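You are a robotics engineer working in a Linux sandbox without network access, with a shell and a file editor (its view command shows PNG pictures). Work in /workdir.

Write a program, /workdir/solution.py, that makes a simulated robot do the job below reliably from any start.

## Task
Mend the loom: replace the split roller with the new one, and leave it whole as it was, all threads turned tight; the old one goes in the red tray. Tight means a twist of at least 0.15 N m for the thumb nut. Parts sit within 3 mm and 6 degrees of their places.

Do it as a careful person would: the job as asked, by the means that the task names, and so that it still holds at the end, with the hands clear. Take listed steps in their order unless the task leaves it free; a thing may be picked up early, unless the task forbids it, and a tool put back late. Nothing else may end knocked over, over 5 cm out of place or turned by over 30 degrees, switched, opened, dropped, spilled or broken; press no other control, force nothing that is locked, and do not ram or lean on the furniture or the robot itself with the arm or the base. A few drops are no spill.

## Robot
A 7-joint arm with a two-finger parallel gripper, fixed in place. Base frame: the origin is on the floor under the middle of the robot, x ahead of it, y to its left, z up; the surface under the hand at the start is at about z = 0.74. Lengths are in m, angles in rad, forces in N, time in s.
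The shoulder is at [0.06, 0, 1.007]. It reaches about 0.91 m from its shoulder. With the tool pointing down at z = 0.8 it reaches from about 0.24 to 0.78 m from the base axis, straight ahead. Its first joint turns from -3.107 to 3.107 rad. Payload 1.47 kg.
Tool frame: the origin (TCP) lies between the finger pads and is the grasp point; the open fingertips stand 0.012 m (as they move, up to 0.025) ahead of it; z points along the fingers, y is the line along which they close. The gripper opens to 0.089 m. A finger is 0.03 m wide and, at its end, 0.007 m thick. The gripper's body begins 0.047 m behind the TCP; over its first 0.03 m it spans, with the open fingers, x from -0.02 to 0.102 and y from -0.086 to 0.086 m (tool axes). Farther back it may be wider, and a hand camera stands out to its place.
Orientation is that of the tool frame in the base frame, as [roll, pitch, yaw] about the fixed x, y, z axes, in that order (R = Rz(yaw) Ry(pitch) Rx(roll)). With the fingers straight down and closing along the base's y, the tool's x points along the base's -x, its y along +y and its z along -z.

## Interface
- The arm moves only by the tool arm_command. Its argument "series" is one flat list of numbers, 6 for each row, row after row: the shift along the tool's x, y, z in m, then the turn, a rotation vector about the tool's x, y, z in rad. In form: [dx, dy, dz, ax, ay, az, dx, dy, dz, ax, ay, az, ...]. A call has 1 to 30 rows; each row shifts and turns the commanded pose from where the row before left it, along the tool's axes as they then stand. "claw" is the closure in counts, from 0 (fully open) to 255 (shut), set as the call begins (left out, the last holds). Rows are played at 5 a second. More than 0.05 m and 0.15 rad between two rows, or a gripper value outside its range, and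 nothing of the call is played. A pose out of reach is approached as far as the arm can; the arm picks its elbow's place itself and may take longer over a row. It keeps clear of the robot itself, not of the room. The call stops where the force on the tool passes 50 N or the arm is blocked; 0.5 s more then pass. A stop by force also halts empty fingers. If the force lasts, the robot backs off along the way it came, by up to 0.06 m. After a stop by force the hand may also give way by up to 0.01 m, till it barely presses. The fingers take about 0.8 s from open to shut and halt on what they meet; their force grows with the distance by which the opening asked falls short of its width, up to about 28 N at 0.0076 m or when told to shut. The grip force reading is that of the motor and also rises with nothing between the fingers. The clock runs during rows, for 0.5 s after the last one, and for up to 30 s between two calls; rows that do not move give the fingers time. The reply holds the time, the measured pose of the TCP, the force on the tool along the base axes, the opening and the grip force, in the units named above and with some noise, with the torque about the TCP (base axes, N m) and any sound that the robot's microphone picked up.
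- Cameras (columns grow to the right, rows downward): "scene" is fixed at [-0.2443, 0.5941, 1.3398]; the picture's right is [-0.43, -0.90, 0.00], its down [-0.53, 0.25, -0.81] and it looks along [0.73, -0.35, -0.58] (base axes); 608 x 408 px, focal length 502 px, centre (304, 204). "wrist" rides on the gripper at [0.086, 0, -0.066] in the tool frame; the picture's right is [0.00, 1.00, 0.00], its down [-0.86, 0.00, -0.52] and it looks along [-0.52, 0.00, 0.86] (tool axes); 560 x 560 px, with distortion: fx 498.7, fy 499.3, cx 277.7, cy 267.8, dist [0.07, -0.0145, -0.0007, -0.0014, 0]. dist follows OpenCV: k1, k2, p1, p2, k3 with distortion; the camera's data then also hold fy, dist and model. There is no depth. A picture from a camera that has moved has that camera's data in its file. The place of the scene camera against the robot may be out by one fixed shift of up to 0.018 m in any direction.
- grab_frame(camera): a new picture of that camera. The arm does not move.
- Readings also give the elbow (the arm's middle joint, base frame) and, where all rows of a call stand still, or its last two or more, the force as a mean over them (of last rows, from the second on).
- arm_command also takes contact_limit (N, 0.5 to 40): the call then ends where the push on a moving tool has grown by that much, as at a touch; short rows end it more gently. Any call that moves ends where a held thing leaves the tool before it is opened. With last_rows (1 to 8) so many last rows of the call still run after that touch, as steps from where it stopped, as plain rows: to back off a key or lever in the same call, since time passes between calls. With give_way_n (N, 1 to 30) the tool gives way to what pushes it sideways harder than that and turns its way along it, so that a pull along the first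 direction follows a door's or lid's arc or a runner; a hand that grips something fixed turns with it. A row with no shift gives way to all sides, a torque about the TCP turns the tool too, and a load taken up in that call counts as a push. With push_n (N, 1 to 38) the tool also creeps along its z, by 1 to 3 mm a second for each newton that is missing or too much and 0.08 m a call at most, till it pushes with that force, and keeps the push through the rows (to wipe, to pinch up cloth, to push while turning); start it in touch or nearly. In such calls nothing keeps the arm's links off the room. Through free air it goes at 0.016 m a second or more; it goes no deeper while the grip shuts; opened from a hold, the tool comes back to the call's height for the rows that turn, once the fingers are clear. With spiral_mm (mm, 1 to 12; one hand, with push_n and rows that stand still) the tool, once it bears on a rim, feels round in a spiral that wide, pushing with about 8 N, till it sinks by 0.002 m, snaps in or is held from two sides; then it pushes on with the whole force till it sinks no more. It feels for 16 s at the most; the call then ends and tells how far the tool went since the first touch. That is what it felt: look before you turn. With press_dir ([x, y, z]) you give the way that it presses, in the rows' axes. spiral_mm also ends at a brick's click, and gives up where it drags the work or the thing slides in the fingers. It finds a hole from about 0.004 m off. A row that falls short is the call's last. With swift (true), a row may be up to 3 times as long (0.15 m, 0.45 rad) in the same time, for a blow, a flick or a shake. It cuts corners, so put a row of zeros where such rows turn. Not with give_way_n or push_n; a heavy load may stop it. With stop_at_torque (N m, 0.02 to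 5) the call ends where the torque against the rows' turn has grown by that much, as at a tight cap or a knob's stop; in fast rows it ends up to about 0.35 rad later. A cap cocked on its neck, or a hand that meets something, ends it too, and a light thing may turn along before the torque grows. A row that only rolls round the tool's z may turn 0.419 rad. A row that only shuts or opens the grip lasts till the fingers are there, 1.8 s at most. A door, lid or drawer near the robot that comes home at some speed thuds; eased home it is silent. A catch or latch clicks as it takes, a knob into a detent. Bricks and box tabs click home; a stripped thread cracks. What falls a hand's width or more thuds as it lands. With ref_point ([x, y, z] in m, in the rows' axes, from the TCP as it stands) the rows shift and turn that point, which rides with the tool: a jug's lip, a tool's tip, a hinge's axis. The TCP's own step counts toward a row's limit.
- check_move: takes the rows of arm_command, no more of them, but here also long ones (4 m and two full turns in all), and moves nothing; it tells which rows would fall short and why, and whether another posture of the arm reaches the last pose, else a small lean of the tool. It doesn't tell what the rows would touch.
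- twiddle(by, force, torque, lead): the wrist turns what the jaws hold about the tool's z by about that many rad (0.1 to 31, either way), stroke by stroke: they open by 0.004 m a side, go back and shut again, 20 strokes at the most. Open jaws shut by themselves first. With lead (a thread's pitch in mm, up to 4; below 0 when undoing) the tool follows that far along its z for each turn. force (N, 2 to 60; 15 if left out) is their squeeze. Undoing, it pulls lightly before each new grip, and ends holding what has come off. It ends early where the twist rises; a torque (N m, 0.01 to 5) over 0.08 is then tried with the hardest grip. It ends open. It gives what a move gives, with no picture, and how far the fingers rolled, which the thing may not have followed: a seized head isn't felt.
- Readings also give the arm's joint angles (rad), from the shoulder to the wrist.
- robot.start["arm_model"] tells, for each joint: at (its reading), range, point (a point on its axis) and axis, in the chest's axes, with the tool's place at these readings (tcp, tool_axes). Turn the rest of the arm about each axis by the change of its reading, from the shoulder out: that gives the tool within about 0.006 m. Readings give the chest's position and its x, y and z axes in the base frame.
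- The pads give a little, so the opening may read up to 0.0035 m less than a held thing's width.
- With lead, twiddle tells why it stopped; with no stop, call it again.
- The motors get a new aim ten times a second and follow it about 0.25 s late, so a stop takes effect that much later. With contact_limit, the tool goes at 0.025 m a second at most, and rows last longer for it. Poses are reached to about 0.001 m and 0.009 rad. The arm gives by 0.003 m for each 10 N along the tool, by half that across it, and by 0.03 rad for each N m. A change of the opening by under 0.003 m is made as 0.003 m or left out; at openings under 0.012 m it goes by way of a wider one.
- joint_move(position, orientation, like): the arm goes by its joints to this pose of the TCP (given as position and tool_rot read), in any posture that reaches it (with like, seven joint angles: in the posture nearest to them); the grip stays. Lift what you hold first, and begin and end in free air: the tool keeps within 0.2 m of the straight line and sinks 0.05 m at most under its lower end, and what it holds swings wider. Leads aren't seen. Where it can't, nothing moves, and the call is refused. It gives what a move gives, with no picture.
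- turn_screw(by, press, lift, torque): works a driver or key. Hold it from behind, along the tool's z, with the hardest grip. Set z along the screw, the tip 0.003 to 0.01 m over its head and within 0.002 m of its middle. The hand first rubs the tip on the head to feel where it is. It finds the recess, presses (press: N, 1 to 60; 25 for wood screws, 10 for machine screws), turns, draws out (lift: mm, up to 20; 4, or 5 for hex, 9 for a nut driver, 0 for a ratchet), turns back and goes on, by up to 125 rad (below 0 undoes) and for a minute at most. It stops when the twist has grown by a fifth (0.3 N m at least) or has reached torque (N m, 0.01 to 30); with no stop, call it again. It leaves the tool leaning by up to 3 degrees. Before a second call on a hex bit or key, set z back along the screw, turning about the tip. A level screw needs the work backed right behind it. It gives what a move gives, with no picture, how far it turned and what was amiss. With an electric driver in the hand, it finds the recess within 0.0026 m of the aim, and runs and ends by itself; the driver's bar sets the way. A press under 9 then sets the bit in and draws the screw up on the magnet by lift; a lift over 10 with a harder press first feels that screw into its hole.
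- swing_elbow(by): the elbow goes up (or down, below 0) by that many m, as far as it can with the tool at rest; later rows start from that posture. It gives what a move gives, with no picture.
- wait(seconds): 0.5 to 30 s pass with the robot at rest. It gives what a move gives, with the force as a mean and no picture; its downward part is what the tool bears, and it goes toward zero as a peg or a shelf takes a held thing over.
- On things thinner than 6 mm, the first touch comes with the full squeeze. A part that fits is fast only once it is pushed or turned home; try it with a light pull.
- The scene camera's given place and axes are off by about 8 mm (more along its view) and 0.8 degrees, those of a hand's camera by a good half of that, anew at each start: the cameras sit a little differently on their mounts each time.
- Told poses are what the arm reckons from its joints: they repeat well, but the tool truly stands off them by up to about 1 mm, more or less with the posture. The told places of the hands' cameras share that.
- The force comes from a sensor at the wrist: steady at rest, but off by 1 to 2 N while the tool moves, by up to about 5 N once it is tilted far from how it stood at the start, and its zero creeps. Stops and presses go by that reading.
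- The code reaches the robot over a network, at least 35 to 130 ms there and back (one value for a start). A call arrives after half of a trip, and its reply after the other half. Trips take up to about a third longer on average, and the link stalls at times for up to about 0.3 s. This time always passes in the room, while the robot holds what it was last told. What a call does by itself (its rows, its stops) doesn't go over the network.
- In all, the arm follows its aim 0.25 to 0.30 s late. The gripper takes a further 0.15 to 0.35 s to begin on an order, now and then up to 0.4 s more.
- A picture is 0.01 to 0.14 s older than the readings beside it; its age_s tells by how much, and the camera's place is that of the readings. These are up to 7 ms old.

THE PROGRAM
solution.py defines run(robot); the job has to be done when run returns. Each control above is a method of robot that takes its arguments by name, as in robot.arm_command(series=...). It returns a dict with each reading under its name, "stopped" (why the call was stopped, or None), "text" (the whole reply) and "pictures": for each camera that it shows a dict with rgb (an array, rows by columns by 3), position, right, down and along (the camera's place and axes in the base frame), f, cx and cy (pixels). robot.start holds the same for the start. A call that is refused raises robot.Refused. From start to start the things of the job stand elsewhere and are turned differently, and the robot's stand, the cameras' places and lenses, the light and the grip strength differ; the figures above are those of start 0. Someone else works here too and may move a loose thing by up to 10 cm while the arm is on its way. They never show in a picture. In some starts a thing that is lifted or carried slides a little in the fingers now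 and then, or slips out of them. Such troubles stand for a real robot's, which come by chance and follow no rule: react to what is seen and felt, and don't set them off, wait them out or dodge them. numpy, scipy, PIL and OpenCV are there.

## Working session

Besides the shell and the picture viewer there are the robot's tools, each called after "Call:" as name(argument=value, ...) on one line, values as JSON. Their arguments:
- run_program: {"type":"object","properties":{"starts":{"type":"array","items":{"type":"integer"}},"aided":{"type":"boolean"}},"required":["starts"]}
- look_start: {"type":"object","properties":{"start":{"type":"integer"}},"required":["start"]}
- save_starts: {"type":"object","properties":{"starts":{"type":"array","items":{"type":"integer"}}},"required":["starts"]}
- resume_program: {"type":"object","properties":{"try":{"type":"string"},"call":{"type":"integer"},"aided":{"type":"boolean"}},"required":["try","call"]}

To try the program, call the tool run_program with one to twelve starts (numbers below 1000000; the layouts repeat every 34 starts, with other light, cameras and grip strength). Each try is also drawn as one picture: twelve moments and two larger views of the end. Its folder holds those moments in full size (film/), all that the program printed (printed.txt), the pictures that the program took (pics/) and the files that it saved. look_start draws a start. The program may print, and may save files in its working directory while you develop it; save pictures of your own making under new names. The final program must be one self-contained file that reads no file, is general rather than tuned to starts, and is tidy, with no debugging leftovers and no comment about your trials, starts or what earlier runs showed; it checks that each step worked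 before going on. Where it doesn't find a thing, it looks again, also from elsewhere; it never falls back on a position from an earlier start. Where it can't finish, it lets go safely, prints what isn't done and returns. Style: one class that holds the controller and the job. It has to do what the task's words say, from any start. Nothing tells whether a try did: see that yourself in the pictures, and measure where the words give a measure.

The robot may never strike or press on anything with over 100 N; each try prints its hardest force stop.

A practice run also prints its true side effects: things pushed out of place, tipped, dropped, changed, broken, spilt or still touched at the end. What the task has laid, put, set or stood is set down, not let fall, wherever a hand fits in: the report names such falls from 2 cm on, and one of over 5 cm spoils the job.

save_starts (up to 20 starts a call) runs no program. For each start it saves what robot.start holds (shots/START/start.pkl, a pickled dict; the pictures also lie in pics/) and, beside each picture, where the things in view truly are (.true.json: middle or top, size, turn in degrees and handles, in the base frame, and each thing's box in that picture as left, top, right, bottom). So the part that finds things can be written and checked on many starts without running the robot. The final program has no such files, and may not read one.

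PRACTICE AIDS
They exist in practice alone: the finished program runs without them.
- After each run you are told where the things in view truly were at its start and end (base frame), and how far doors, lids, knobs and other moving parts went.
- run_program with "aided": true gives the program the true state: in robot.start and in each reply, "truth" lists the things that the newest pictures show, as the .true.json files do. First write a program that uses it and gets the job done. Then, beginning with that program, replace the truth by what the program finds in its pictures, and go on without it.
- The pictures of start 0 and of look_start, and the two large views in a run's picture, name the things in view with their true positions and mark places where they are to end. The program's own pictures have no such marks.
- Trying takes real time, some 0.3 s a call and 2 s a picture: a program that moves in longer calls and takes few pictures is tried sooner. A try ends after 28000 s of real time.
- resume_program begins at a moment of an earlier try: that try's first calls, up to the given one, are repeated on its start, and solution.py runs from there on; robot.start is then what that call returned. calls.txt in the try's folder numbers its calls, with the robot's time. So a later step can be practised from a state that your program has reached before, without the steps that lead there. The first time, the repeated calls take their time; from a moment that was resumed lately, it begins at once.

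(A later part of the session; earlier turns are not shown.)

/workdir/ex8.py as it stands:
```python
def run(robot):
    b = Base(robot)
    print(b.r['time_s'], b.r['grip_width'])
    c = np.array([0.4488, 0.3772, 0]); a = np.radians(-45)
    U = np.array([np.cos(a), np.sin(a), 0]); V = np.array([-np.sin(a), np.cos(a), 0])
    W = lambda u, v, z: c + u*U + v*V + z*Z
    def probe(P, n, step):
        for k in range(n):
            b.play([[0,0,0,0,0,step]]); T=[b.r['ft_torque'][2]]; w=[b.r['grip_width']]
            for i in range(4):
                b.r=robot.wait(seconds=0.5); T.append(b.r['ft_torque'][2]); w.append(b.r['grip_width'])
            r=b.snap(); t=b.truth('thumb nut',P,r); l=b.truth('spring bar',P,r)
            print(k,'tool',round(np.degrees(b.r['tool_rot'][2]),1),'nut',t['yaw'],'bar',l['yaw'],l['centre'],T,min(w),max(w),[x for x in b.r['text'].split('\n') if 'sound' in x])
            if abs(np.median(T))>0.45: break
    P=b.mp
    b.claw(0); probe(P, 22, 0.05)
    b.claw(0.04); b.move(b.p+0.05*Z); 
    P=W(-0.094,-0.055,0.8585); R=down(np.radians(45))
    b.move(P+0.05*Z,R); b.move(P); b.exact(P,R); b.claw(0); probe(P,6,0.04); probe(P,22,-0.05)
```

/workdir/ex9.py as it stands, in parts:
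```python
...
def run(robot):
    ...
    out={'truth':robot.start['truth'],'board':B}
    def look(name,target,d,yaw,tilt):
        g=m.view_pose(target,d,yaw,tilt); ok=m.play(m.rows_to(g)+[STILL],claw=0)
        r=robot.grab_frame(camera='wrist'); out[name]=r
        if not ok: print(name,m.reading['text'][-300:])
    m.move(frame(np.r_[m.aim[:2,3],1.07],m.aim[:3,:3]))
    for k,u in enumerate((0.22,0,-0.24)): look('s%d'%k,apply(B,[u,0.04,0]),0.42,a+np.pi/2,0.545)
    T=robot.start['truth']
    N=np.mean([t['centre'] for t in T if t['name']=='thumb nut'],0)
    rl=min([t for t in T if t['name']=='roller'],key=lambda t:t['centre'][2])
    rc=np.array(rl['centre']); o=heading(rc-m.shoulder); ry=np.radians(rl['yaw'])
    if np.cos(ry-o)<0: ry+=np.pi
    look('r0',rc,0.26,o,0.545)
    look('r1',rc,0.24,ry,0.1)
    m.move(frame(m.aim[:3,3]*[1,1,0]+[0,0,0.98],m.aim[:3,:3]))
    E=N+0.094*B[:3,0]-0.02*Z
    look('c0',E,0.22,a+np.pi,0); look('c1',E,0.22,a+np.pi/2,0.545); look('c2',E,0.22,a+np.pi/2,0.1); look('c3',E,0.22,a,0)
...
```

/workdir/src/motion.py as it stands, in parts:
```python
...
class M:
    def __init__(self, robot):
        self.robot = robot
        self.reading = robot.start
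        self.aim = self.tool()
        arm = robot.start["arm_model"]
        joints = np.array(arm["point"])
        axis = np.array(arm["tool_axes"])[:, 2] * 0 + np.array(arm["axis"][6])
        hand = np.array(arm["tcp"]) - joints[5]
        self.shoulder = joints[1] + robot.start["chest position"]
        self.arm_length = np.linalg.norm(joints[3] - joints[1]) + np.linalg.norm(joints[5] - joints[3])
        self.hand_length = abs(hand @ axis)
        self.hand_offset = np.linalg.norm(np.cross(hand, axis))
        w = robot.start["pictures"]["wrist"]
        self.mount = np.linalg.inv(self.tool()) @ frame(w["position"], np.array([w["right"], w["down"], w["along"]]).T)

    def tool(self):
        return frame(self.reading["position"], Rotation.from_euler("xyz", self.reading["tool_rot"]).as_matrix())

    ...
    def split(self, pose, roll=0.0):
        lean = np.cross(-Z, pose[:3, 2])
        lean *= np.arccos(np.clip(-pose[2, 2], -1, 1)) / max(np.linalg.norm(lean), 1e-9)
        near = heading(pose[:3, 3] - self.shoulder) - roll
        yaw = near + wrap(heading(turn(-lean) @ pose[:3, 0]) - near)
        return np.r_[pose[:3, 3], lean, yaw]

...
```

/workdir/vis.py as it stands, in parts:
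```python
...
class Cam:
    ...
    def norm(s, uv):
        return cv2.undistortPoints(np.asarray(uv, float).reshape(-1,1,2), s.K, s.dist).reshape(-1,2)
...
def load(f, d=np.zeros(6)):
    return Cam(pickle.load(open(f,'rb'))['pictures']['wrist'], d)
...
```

View /workdir/view/a.png

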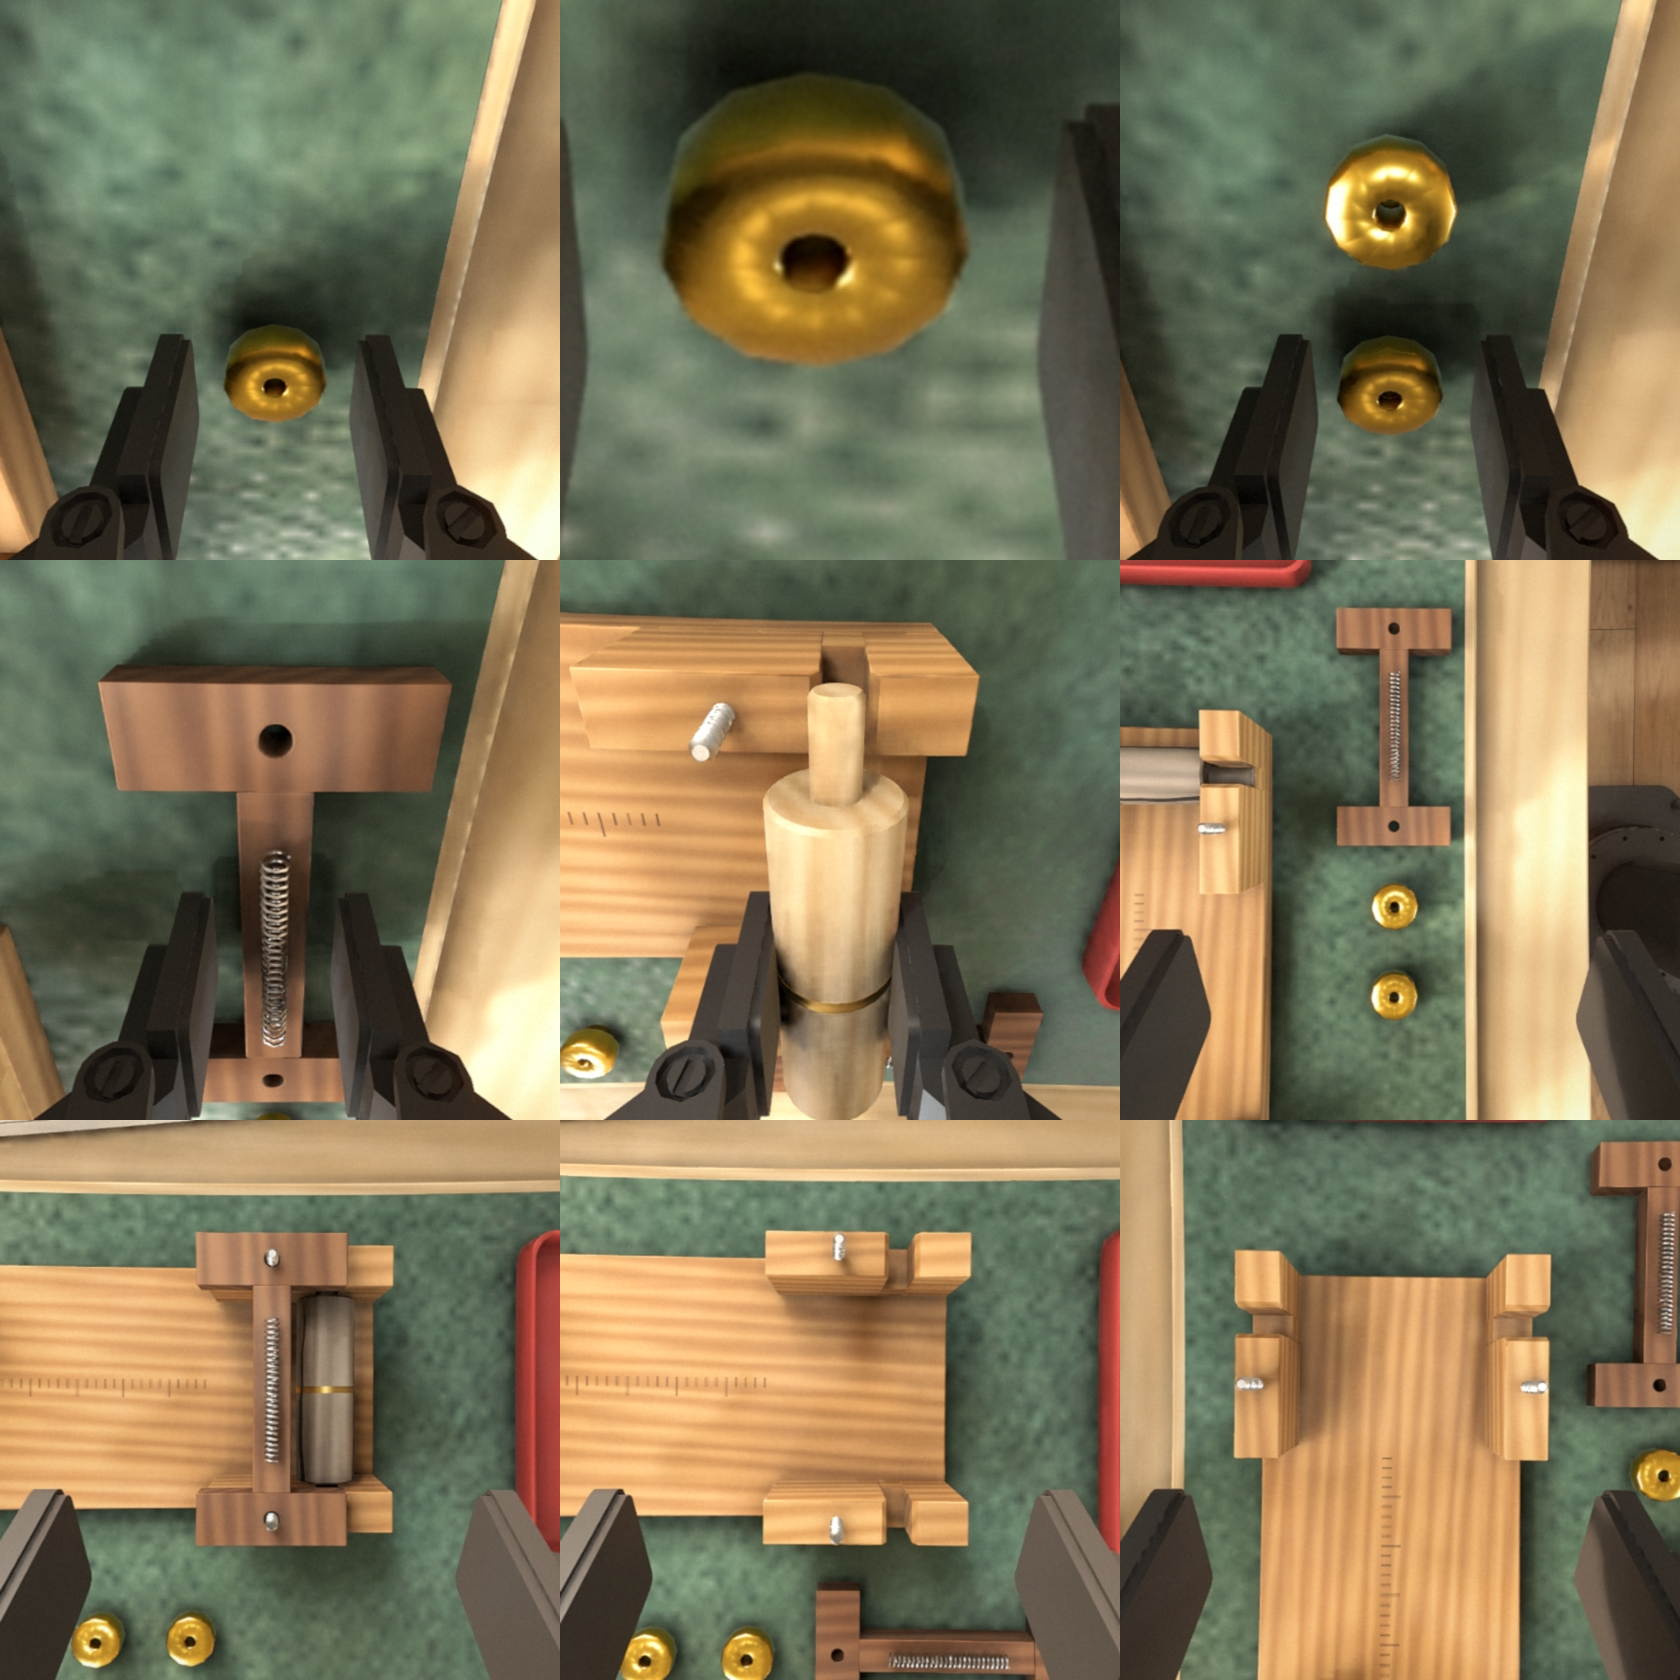

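```bash
cd /workdir && cat > src/head.py <<'EOF'
from collections import namedtuple
from itertools import product
from types import SimpleNamespace

import cv2
import numpy as np
from scipy.spatial.transform import Rotation

X, Y, Z = np.eye(3)
MM = 0.001
SIDES = (-1, 1)
STILL = [0.0] * 6
FULL_OPENING = 0.0889


def frame(place=(0, 0, 0), axes=np.eye(3)):
    pose = np.eye(4)
    pose[:3, :3], pose[:3, 3] = axes, place
    return pose


def turn(vector):
    return Rotation.from_rotvec(vector).as_matrix()


def turn_of(axes):
    return Rotation.from_matrix(axes).as_rotvec()


def step(six):
    return frame(six[:3], turn(six[3:]))


def inverse(pose):
    return frame(-pose[:3, 3] @ pose[:3, :3], pose[:3, :3].T)


def apply(pose, points):
    return np.asarray(points, float) @ pose[:3, :3].T + pose[:3, 3]


def unit(vectors):
    return vectors / (np.linalg.norm(vectors, axis=-1, keepdims=True) + 1e-12)


def wrap(angle):
    return (angle + np.pi) % (2 * np.pi) - np.pi


def heading(vector):
    return np.arctan2(vector[1], vector[0])


def downward(yaw):
    return turn(yaw * Z) @ np.diag([1.0, -1.0, -1.0])


Solid = namedtuple("Solid", "centre half axis")


def block(xs, ys, zs, axis=None):
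    low, high = np.sort([xs, ys, zs]).T * MM
    return Solid((low + high) / 2, (high - low) / 2, axis)


def post(radius, zs, x=0, y=0):
    return block((x - radius, x + radius), (y - radius, y + radius), zs, axis=2)


def shaft(radius, ys, z=0):
    return block((-radius, radius), ys, (z - radius, z + radius), axis=1)


SHAPES = {
    "frame": [block((-148, 148), (-64, 64), (0, 18))]
    + [block(end * np.array(xs), side * np.array((46, 64)), (18, top))
       for end in SIDES for side in SIDES for xs, top in (((62, 114), 62), ((114, 126), 36), ((126, 148), 62))]
    + [post(3, (62, 83), 94 * end, 55 * side) for end in SIDES for side in SIDES],
    "bar": [block((-8, 8), (-44, 44), (0, 12))]
    + [block((-32, 32), (44 * side, 66 * side), (0, 12)) for side in SIDES]
    + [post(3.6, (11, 12), 0, 55 * side) for side in SIDES],
    "nut": [post(7, (0, 6)), post(12.7, (7, 15)), post(3.1, (15, 16))],
    "roller": [shaft(14, (-44, 44)), shaft(14, (-1.5, 1.5)), shaft(5, (-64, -44)), shaft(5, (44, 64))],
    "tray": [block((-50, 50), (-85, 85), (0, 4))]
    + [block((47 * side, 50 * side), (-85, 85), (4, 22)) for side in SIDES]
    + [block((-47, 47), (82 * side, 85 * side), (4, 22)) for side in SIDES],
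    "board": [block((-340, 340), (-150, 150), (-12, 0)), block((-334, 334), (-144, 144), (-1, 0))],
}


def finger_reach(opening):
    return np.interp(opening, [0.026, 0.036, 0.045, 0.06, FULL_OPENING], [0.0248, 0.0242, 0.0233, 0.0208, 0.012])


def finger_shape(opening):
    half, tip = opening / 2 / MM, finger_reach(opening) / MM
    return [block((-15, 15), (side * half, side * (half + thick)), (tip - far, tip - near))
            for side in SIDES for near, far, thick in ((0, 20, 7), (20, 42, 13), (42, 52, 24), (52, 80, 38))]


def outline(solid, eye, spacing):
    """Points and directions of a solid's edges and of its contour as seen from eye."""
    centre, half, axis = solid
    lines, points, ways = [], [], []
    if axis is None:
        for k, a, b in product(range(3), SIDES, SIDES):
            lines.append((k, np.roll([0, a, b], k) * half))
    else:
        along, first, second = np.roll(np.eye(3), -axis, axis=0)
        radius = half @ first
        angles = np.linspace(0, 2 * np.pi, max(12, int(2 * np.pi * radius / spacing)), endpoint=False)
        spokes = np.outer(np.cos(angles), first) + np.outer(np.sin(angles), second)
        for end in SIDES:
            points.append(radius * spokes + end * half * along)
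            ways.append(np.cross(along, spokes))
        sight = (eye - centre) * (1 - along)
        slant = min(radius / (np.linalg.norm(sight) + 1e-9), 1)
        for side in SIDES:
            spoke = slant * unit(sight) + side * np.sqrt(1 - slant ** 2) * np.cross(along, unit(sight))
            lines.append((axis, radius * spoke))
    for k, middle in lines:
        count = int(2 * half[k] / spacing)
        offsets = (np.arange(count) - (count - 1) / 2) * spacing
        points.append(middle + np.outer(offsets, np.eye(3)[k]))
        ways.append(np.tile(np.eye(3)[k], (count, 1)))
    return centre + np.vstack(points), np.vstack(ways)


def hides(solid, points, eye):
    """Which of the points lie behind or inside the solid as seen from eye."""
    origin, sight, half = points - solid.centre, eye - points + 1e-9, solid.half - 0.15 * MM
    ends = np.array([-half - origin, half - origin]) / sight
    enter, leave = ends.min(0), ends.max(0)
    if solid.axis is not None:
        plane = np.arange(3) != solid.axis
        o, s = origin[:, plane], sight[:, plane]
        square = (s * s).sum(1)
        middle = -(o * s).sum(1) / square
        spread = middle ** 2 - ((o * o).sum(1) - half[plane][0] ** 2) / square
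        root = np.sign(spread) * np.sqrt(abs(spread))
        enter[:, plane], leave[:, plane] = (middle - root)[:, None], (middle + root)[:, None]
    return np.maximum(enter.max(1), 0) < np.minimum(leave.min(1), 1)


def distance(solid, points):
    """Signed distance of the points from the solid."""
    offset = abs(points - solid.centre)
    if solid.axis is not None:
        plane = np.arange(3) != solid.axis
        offset[..., plane] = np.linalg.norm(offset[..., plane], axis=-1, keepdims=True) * [1, 0]
    beyond = offset - solid.half
    return np.linalg.norm(np.maximum(beyond, 0), axis=-1) + np.minimum(beyond.max(-1), 0)


def lookup(image, pixels):
    pixels = np.asarray(pixels, np.float32)
    return cv2.remap(image, pixels[..., 0], pixels[..., 1], cv2.INTER_LINEAR, borderMode=cv2.BORDER_REPLICATE)


CONTRAST = np.array([[0.3, 0.3, 0.3], [1.0, -1.0, 0.0], [0.4, 0.4, -0.8]], np.float32).T
EOF
cat > src/see.py <<'EOF'
class Eye:
    def view_of(self, reading):
        picture = reading["pictures"]["wrist"]
        axes = np.array([picture[name] for name in ("right", "down", "along")]).T
        return SimpleNamespace(
            rgb=cv2.GaussianBlur(picture["rgb"].astype(np.float32), (0, 0), 0.9),
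            told=frame(picture["position"], Rotation.from_matrix(axes).as_matrix()),
            tool=frame(reading["position"], Rotation.from_euler("xyz", reading["tool_rot"]).as_matrix()),
            opening=reading["grip_width"], lens=picture)

    def camera(self, view):
        return view.told @ self.camera_error

    def project(self, view, points, camera=None):
        local = apply(inverse(self.camera(view) if camera is None else camera), points)
        x, y = np.moveaxis(local[..., :2] / np.maximum(local[..., 2:], 0.01), -1, 0)
        k1, k2, p1, p2, k3 = view.lens["dist"]
        r2 = np.minimum(x * x + y * y, 1)
        radial = 1 + r2 * (k1 + r2 * (k2 + r2 * k3))
        column = x * radial + 2 * p1 * x * y + p2 * (r2 + 2 * x * x)
        row = y * radial + 2 * p2 * x * y + p1 * (r2 + 2 * y * y)
        return np.stack([column * view.lens["f"] + view.lens["cx"], row * view.lens["fy"] + view.lens["cy"]], -1)

    def visible(self, view, points, parts):
        pixels = self.project(view, points)
        seen = np.all((pixels > 4) & (pixels < np.array(view.rgb.shape[1::-1]) - 5), axis=1)
        eye = self.camera(view)[:3, 3]
        bodies = [(part.pose, SHAPES[part.kind]) for part in parts]
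        fingers = [s._replace(half=s.half + 1.5 * MM) for s in finger_shape(view.opening)]
        for pose, solids in bodies + [(view.tool, fingers)]:
            local, local_eye = apply(inverse(pose), points), apply(inverse(pose), eye)
            for solid in solids:
                seen[seen] = ~hides(solid, local[seen], local_eye)
        return seen

    def edges(self, view, parts):
        eye = self.camera(view)[:3, 3]
        points, ways = [], []
        for part in parts:
            spacing = {"nut": 1.5, "board": 8}.get(part.kind, 3) * MM
            for solid in SHAPES[part.kind]:
                local, way = outline(solid, apply(inverse(part.pose), eye), spacing)
                points.append(apply(part.pose, local))
                ways.append(way @ part.pose[:3, :3].T)
        points, ways = np.vstack(points), np.vstack(ways)
        others = [p for p in self.parts.values() if not any(p is q for q in parts)]
        keep = self.visible(view, points, parts + others) & (abs((ways * unit(points - eye)).sum(1)) < 0.95)
        return points[keep], ways[keep]

    def profiles(self, view, points, ways, reach):
        pixels = self.project(view, points)
        along = unit(self.project(view, points + MM * ways) - pixels)
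        across = along[:, ::-1] * [1, -1]
        lines = pixels[:, None] + np.arange(-reach - 2, reach + 3)[:, None] * across[:, None]
        colours = sum(lookup(view.rgb, lines + k * along[:, None]) for k in (-1.5, 0, 1.5)) / 3
        change = np.linalg.norm((colours[:, 2:] - colours[:, :-2]) @ CONTRAST, axis=2)
        return pixels, across, change / (colours.mean((1, 2))[:, None] + 40)

    def best_shift(self, across, strength, reach):
        shifts = np.array(list(product(range(-reach, reach + 1), repeat=2)))
        shifts = shifts[np.linalg.norm(shifts, axis=1) <= reach]
        columns = np.rint(across @ shifts.T).astype(int) + reach + 1
        scores = np.take_along_axis(strength / (strength + 0.1), columns, 1).sum(0)
        return shifts[np.argmax(scores)]

    def matches(self, view, points, ways, tolerance, shift_reach):
        reach = max(shift_reach + 3, int(2 * tolerance) + 2)
        pixels, across, strength = self.profiles(view, points, ways, reach)
        expected = across @ self.best_shift(across, strength, reach) if shift_reach else np.zeros(len(points))
        left, middle, right = strength[:, :-2], strength[:, 1:-1], strength[:, 2:]
        offsets = np.arange(-reach, reach + 1) + (right - left) / (2 * np.maximum(2 * middle - left - right, 1e-6))
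        quality = (middle >= np.maximum(left, right)) * middle ** 2 / (middle ** 2 + 0.08 ** 2)
        nearness = np.exp(-0.5 * ((offsets - expected[:, None]) / tolerance) ** 2)
        best = np.arange(len(points)), np.argmax(quality * nearness, axis=1)
        offset = np.clip(offsets[best], -reach, reach)
        return pixels + across * offset[:, None], across, (quality * nearness)[best]

    def fit(self, views, parts, slack, shift_reach=12, camera_slack=STILL):
        pivot, starts, start_error = parts[0].pose, [part.pose for part in parts], self.camera_error
        slack = np.r_[slack, camera_slack]
        free = np.flatnonzero(slack)
        state, support = np.zeros(12), 0.0

        def motion(state):
            return pivot @ step(state[:6]) @ inverse(pivot)

        def misses(state):
            moved, error = motion(state), start_error @ step(state[6:])
            return np.concatenate([((self.project(view, apply(moved, points), view.told @ error) - targets) * across).sum(1)
                                   for view, points, targets, across, _ in pairs])

        for number, tolerance in enumerate((3, 3, 2, 2, 1.5, 1.5)):
            pairs = []
            for view in views:
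                points, ways = self.edges(view, parts)
                if len(points):
                    pairs.append((view, apply(inverse(motion(state)), points),
                                  *self.matches(view, points, ways, tolerance, shift_reach * (number == 0))))
            if not pairs:
                return 0.0
            quality = np.concatenate([pair[-1] for pair in pairs])
            miss = misses(state)
            slopes = np.array([misses(state + 1e-5 * np.eye(12)[k]) - miss for k in free]).T * slack[free] / 1e-5
            change, weights = np.zeros(len(free)), quality
            for _ in range(5):
                weighted = slopes.T * weights / 4
                change = -np.linalg.solve(weighted @ slopes + np.eye(len(free)), weighted @ miss + state[free] / slack[free])
                weights = quality / (1 + (2 * (miss + slopes @ change) / tolerance) ** 2)
            state[free] += change * slack[free]
            for part, start in zip(parts, starts):
                part.pose = motion(state) @ start
            self.camera_error = start_error @ step(state[6:])
            support = quality.mean()
        return support
EOF
cat > off.py <<'EOF'
exec(open('src/head.py').read()); exec(open('src/see.py').read())
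import pickle,glob,time
np.set_printoptions(suppress=True,precision=2,linewidth=200)
def part(kind,pose): return SimpleNamespace(kind=kind,pose=pose)
def loom(F):
    P={'frame':part('frame',F)}
    for e in SIDES:
        P['bar',e]=part('bar',F@frame([.094*e,0,.062])); P['roller',e]=part('roller',F@frame([.12*e,0,.041]))
        for s in SIDES: P['nut',e,s]=part('nut',F@frame([.094*e,.055*s,.074]))
    return P
def overlay(E,view,parts,S=1.6,box=None):
    im=cv2.resize(view.lens['rgb'],None,fx=S,fy=S,interpolation=cv2.INTER_CUBIC)[...,::-1].copy()
    p,w=E.edges(view,parts)
    if len(p):
        _,_,q=E.matches(view,p,w,1.5,0)
        for a,k in zip(E.project(view,p),q):
            cv2.circle(im,tuple(np.int32(((a+.5)*S-.5)*16)),16,(255,255,0) if k>.3 else (255,0,255),-1,cv2.LINE_AA,4)
    return im
def sheet(ims,cols,name='view/a.png'):
    ims=list(ims)
    while len(ims)%cols: ims.append(ims[0]*0)
    cv2.imwrite(name,np.vstack([np.hstack(ims[i:i+cols]) for i in range(0,len(ims),cols)]))
def surveys():
    for f in sorted(glob.glob('runs/01[23]_*/survey.pkl')):
        if '012_start25' not in f: yield f.split('/')[1],pickle.load(open(f,'rb'))
def true_frame(d):
    N=np.mean([t['centre'] for t in d['truth'] if t['name']=='thumb nut'],0)
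    return frame([N[0],N[1],.752],turn(-np.pi/4*Z))
EOF
cat > t1.py <<'EOF'
exec(open('off.py').read())
for name,d in surveys():
    E=Eye(); E.camera_error=np.eye(4); T=true_frame(d); E.parts=loom(T.copy())
    V={n:E.view_of(d[n]) for n in 's0 s1 s2 c0 c1 c2 c3'.split()}
    t=time.time(); P=list(E.parts.values())
    s=E.fit(list(V.values()),P,[.02,.02,.01,0,0,.05],shift_reach=22,camera_slack=[.005]*3+[.01]*3)
    D=inverse(T)@P[0].pose
    print(name,round(s,2),D[:3,3]*1000,np.degrees(turn_of(D[:3,:3]))[2].round(2),'cam',E.camera_error[:3,3]*1000,np.degrees(turn_of(E.camera_error[:3,:3])),round(time.time()-t,1))
    o=[]
    for n,v in V.items():
        keep=[p.pose for p in P]; s=E.fit([v],P,[.005,.005,.005,0,0,.02],shift_reach=0); D=inverse(keep[0])@P[0].pose
        o.append(f"{n} {np.round(D[:3,3]*1000,1).tolist()}")
        for p,k in zip(P,keep): p.pose=k
    print('    ',*o)
    if name.endswith('18'): sheet([overlay(E,V[n],P) for n in ('s1','c0','c1','c3')],2)
EOF
python t1.py
```

```text
Traceback (most recent call last):
  File "/workdir/t1.py", line 4, in <module>
    V={n:E.view_of(d[n]) for n in 's0 s1 s2 c0 c1 c2 c3'.split()}
         ~~~~~~~~~^^^^^^
  File "<string>", line 8, in view_of
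KeyError: 'position'
```

View /workdir/view/a.png

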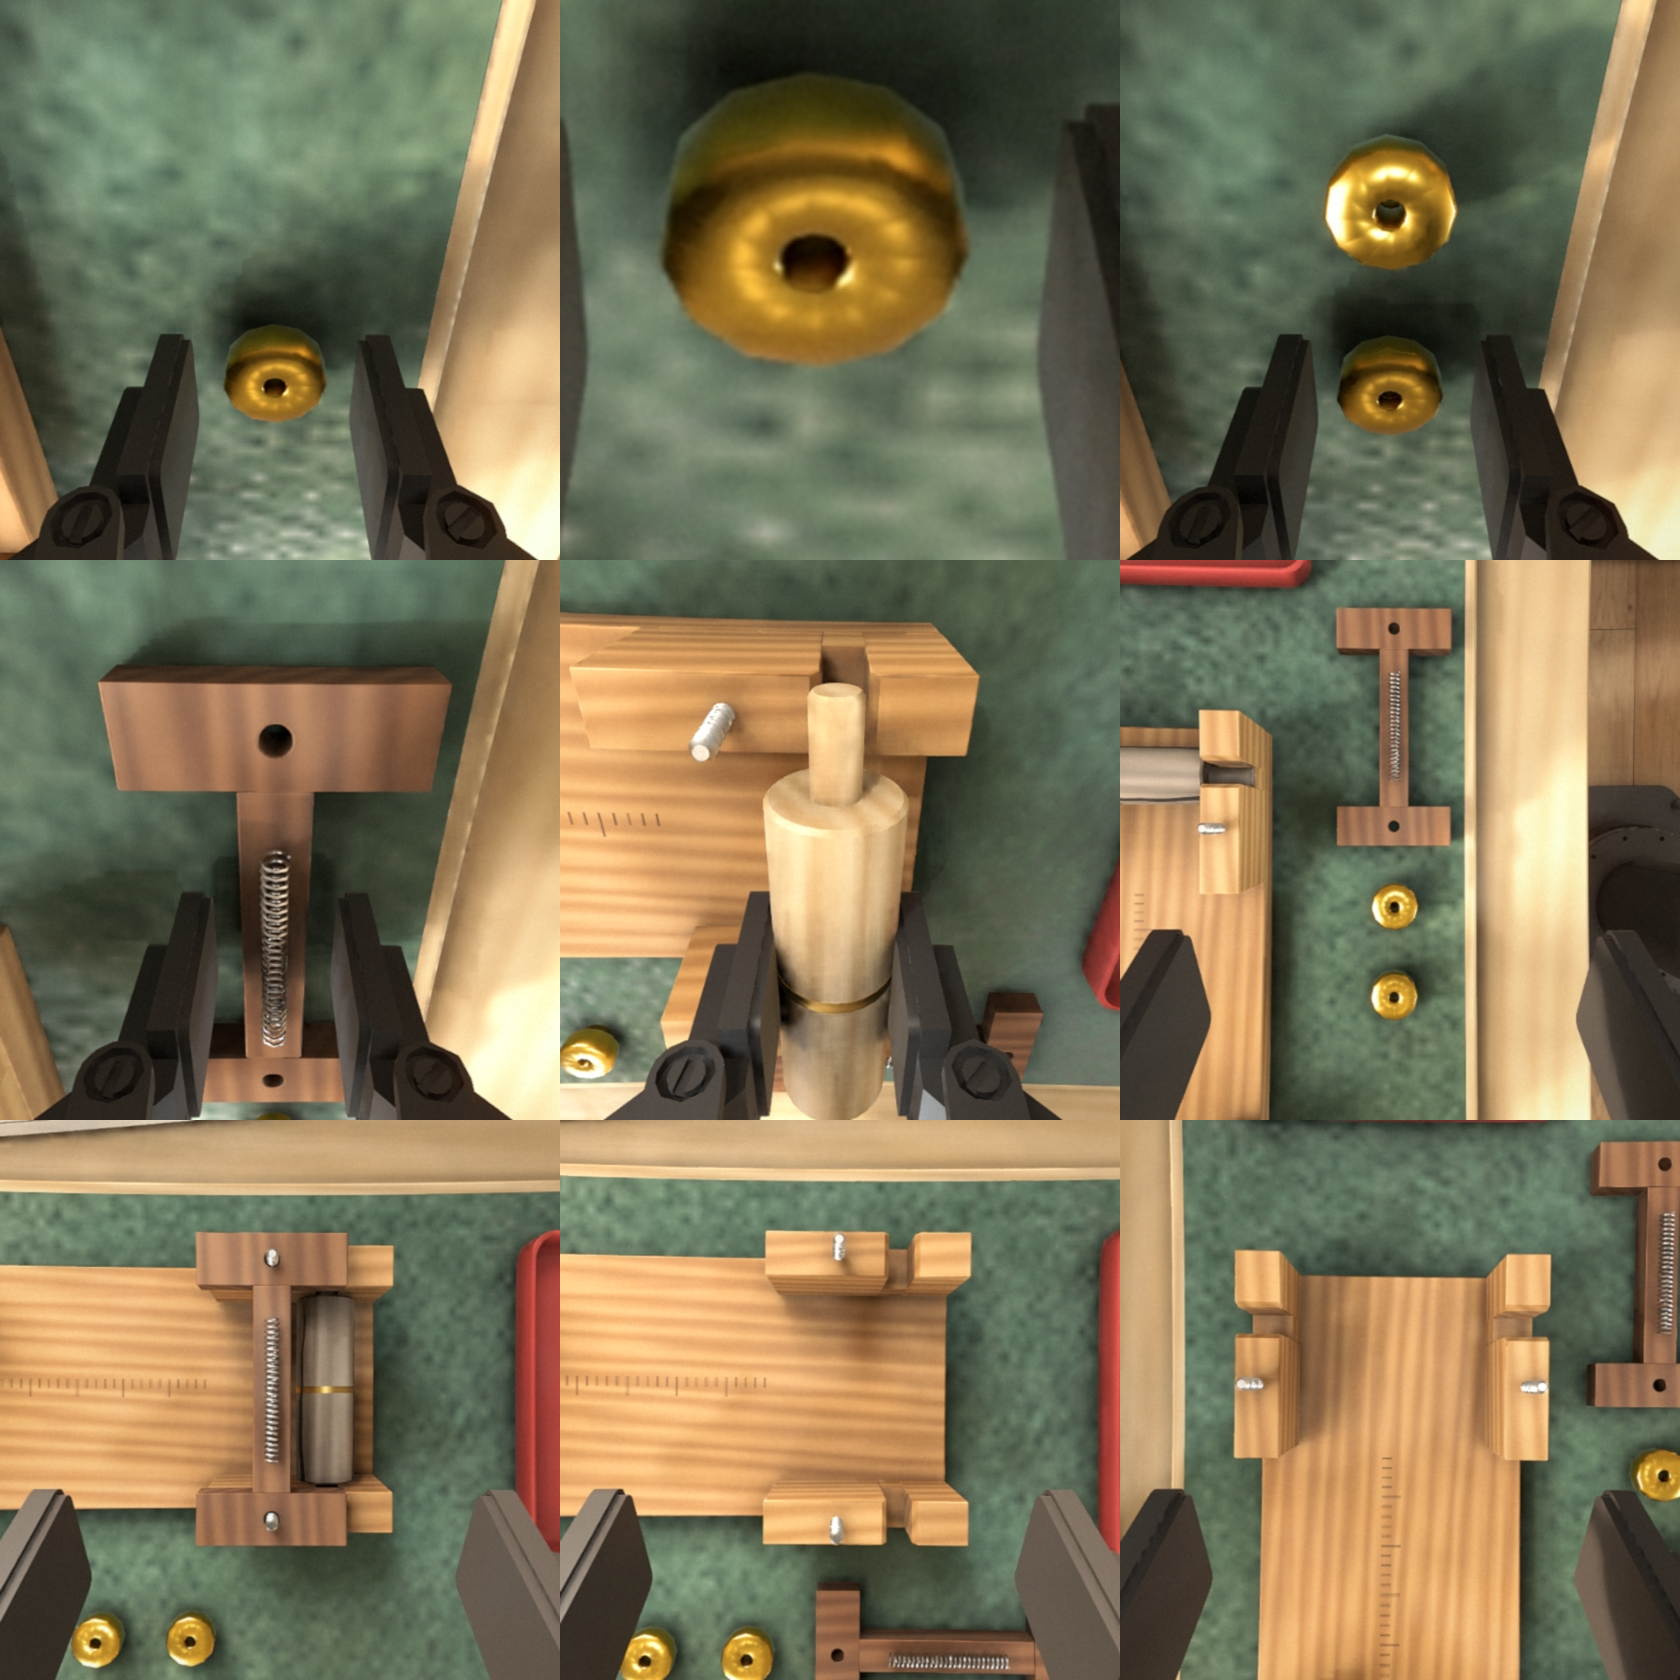

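```bash
cd /workdir && python - <<'EOF'
s=open('src/see.py').read()
old=s[s.index('    def view_of'):s.index('    def camera(self')]
new='''    def told_camera(self, picture):
        axes = np.array([picture[name] for name in ("right", "down", "along")]).T
        return frame(picture["position"], Rotation.from_matrix(axes).as_matrix())

    def view_of(self, picture, opening):
        told = self.told_camera(picture)
        return SimpleNamespace(rgb=cv2.GaussianBlur(picture["rgb"].astype(np.float32), (0, 0), 0.9),
                               told=told, tool=told @ inverse(self.mount), opening=opening, lens=picture)

'''
open('src/see.py','w').write(s.replace(old,new))
s=open('off.py').read()
s+='''
def eye(start):
    E=Eye(); E.camera_error=np.eye(4); E.parts={}
    d=pickle.load(open(f'shots/{start}/start.pkl','rb'))
    E.mount=inverse(frame(d['position'],Rotation.from_euler('xyz',d['tool_rot']).as_matrix()))@E.told_camera(d['pictures']['wrist'])
    return E
def vw(E,r,w=.0888): return E.view_of(r['pictures']['wrist'],w)
'''
open('off.py','w').write(s)
s=open('t1.py').read()
s=s.replace("E=Eye(); E.camera_error=np.eye(4);","E=eye(int(name.split('start')[1])%34);").replace("E.view_of(d[n])","vw(E,d[n])")
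open('t1.py','w').write(s)
import pickle
d=pickle.load(open('runs/012_start18/survey.pkl','rb')); print({k:(v if k not in('pictures','truth') else 0) for k,v in d['s0'].items()}); print({k:v for k,v in d['s0']['pictures']['wrist'].items() if k!='rgb'})
EOF
python t1.py
```

```text
{'stopped': None, 'text': 'taken', 'taken': '', 'truth': 0, 'pictures': 0}
{'position': array([0.6266, 0.3307, 1.1733]), 'right': array([ 0.7018, -0.7124,  0.    ]), 'down': array([-0.7124, -0.7018, -0.0041]), 'along': array([ 0.0029,  0.0028, -1.    ]), 'f': 498.7, 'cx': 277.7, 'cy': 267.8, 'fy': 499.3, 'dist': array([ 0.07  , -0.0145, -0.0007, -0.0014,  0.    ]), 'model': 'radial', 'age_s': 0.048}
012_start11 0.59 [-0.82  0.38 -0.81] -0.07 cam [ 4.53 -0.45 -7.24] [-0.39 -0.6  -0.39] 1.4
     s0 [-0.4, 0.1, -0.5] s1 [0.1, -0.0, -0.2] s2 [0.4, 0.1, -0.2] c0 [0.3, -1.3, -0.7] c1 [-0.0, -0.1, -0.3] c2 [0.0, -0.0, -0.7] c3 [1.5, 0.1, -0.4]
012_start18 0.67 [-0.45  0.74  0.58] 0.07 cam [5.03 0.17 0.33] [-0.33 -0.25 -0.54] 1.3
     s0 [-0.4, -0.0, -0.2] s1 [0.2, -0.1, -0.1] s2 [0.3, 0.1, -0.2] c0 [0.0, -0.1, -0.0] c1 [0.5, 0.0, -0.5] c2 [-0.2, 0.1, -0.3] c3 [-0.1, -0.0, -0.1]
012_start29 0.69 [ 0.63 -0.49 -0.27] -0.09 cam [-4.13 -5.76 -7.43] [ 0.44 -0.13  0.17] 1.3
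     s0 [-0.2, -0.4, -1.1] s1 [0.0, 0.2, 0.1] s2 [-0.0, -0.2, -0.2] c0 [0.4, 0.1, -0.2] c1 [-0.1, 0.1, -0.0] c2 [-0.1, 0.1, -0.1] c3 [0.1, -0.1, 0.1]
012_start30 0.66 [-0.19  0.23 -0.47] 0.04 cam [-1.92 -0.42  2.34] [0.03 0.36 0.07] 1.3
     s0 [-0.5, 0.0, -0.7] s1 [0.1, 0.0, -0.1] s2 [0.0, 0.1, -0.2] c0 [0.4, 0.1, -0.5] c1 [-0.1, -0.0, -0.2] c2 [0.2, 0.0, -0.4] c3 [0.1, -0.1, 0.2]
012_start8 0.64 [0.59 0.51 0.29] -0.02 cam [1.91 0.96 9.31] [-0.09 -0.04  0.03] 1.4
     s0 [-0.3, -0.2, -0.5] s1 [0.1, 0.0, 0.2] s2 [-0.3, 0.0, 0.3] c0 [0.4, 0.1, -0.4] c1 [-0.2, 0.0, -0.0] c2 [0.2, 0.1, 0.1] c3 [0.0, -0.1, 0.1]
013_start1 0.71 [-0.71 -0.1  -0.45] -0.02 cam [ 1.24  2.75 -4.29] [ 0.29 -0.27 -0.07] 1.5
     s0 [-0.2, 0.0, -0.0] s1 [0.1, 0.0, 0.2] s2 [-0.1, 0.0, 0.2] c0 [0.2, -0.1, -0.3] c1 [0.0, -0.1, -0.0] c2 [0.1, 0.2, 0.3] c3 [-0.1, -0.0, -0.1]
013_start10 0.68 [ 0.29 -0.02 -0.38] -0.04 cam [-3.65  1.2  -6.08] [-0.05 -0.03  0.23] 1.4
     s0 [-0.4, 0.1, -0.7] s1 [0.0, 0.1, -0.3] s2 [0.3, 0.1, -0.1] c0 [-0.0, -0.1, -0.1] c1 [-0.1, -0.1, -0.5] c2 [0.4, -0.0, -0.6] c3 [-0.0, 0.0, 0.2]
013_start17 0.67 [ 0.11 -0.38  0.11] -0.05 cam [ 0.29 -0.3   2.86] [-0.11  0.12  0.06] 1.4
     s0 [-0.0, -0.0, -0.4] s1 [-0.1, -0.0, 0.1] s2 [0.1, 0.1, 0.0] c0 [0.2, -0.1, -0.3] c1 [0.2, -0.0, -0.2] c2 [-0.0, 0.3, -0.4] c3 [-0.0, -0.1, 0.2]
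013_start22 0.66 [-1.03  0.57  0.28] 0.03 cam [ 1.89 -1.13  3.88] [-0.15  0.08  0.37] 1.3
     s0 [0.2, -0.1, -0.0] s1 [-0.1, 0.2, 0.2] s2 [-0.1, 0.1, 0.6] c0 [-0.0, 0.0, -0.2] c1 [0.3, -0.1, 0.1] c2 [-0.0, -0.2, -0.6] c3 [0.1, -0.0, 0.2]
013_start25 0.67 [ 0.69 -1.58  0.05] 0.03 cam [1.57 2.44 1.47] [-0.63  0.1  -0.59] 1.4
     s0 [-1.2, -0.0, -0.3] s1 [-0.2, -0.1, -0.2] s2 [0.8, -0.0, -0.1] c0 [0.3, 0.0, 0.0] c1 [-0.7, -0.1, -0.4] c2 [-0.0, 0.1, -0.2] c3 [-0.1, -0.1, -0.3]
013_start26 0.68 [ 0.69  0.89 -0.35] -0.02 cam [-3.65 -0.07  4.88] [-0.49  0.14 -0.21] 1.3
     s0 [0.1, -0.2, -0.5] s1 [-0.1, -0.1, 0.3] s2 [-0.2, 0.1, 0.5] c0 [-0.1, -0.1, 0.1] c1 [0.1, 0.1, 0.3] c2 [0.0, 0.2, 0.0] c3 [-0.1, 0.0, -0.1]
013_start59 0.68 [-1.5   0.25 -0.17] 0.05 cam [ 1.97 -5.98  9.37] [ 0.2   0.09 -0.27] 1.4
     s0 [0.1, -0.2, -0.3] s1 [-0.2, -0.0, 0.1] s2 [0.1, 0.1, 0.1] c0 [0.0, -0.1, -0.1] c1 [0.0, 0.0, 0.2] c2 [0.1, 0.2, -0.1] c3 [-0.1, 0.0, -0.1]
013_start7 0.68 [-1.24  0.12 -0.05] 0.05 cam [-0.5   3.35  9.96] [ 0.24 -0.03  0.11] 1.5
     s0 [-0.3, 0.0, -0.4] s1 [-0.2, 0.1, -0.0] s2 [0.3, 0.0, 0.1] c0 [0.2, 0.1, -0.2] c1 [-0.3, -0.0, -0.2] c2 [0.0, -0.1, -0.0] c3 [0.1, -0.1, -0.1]
```

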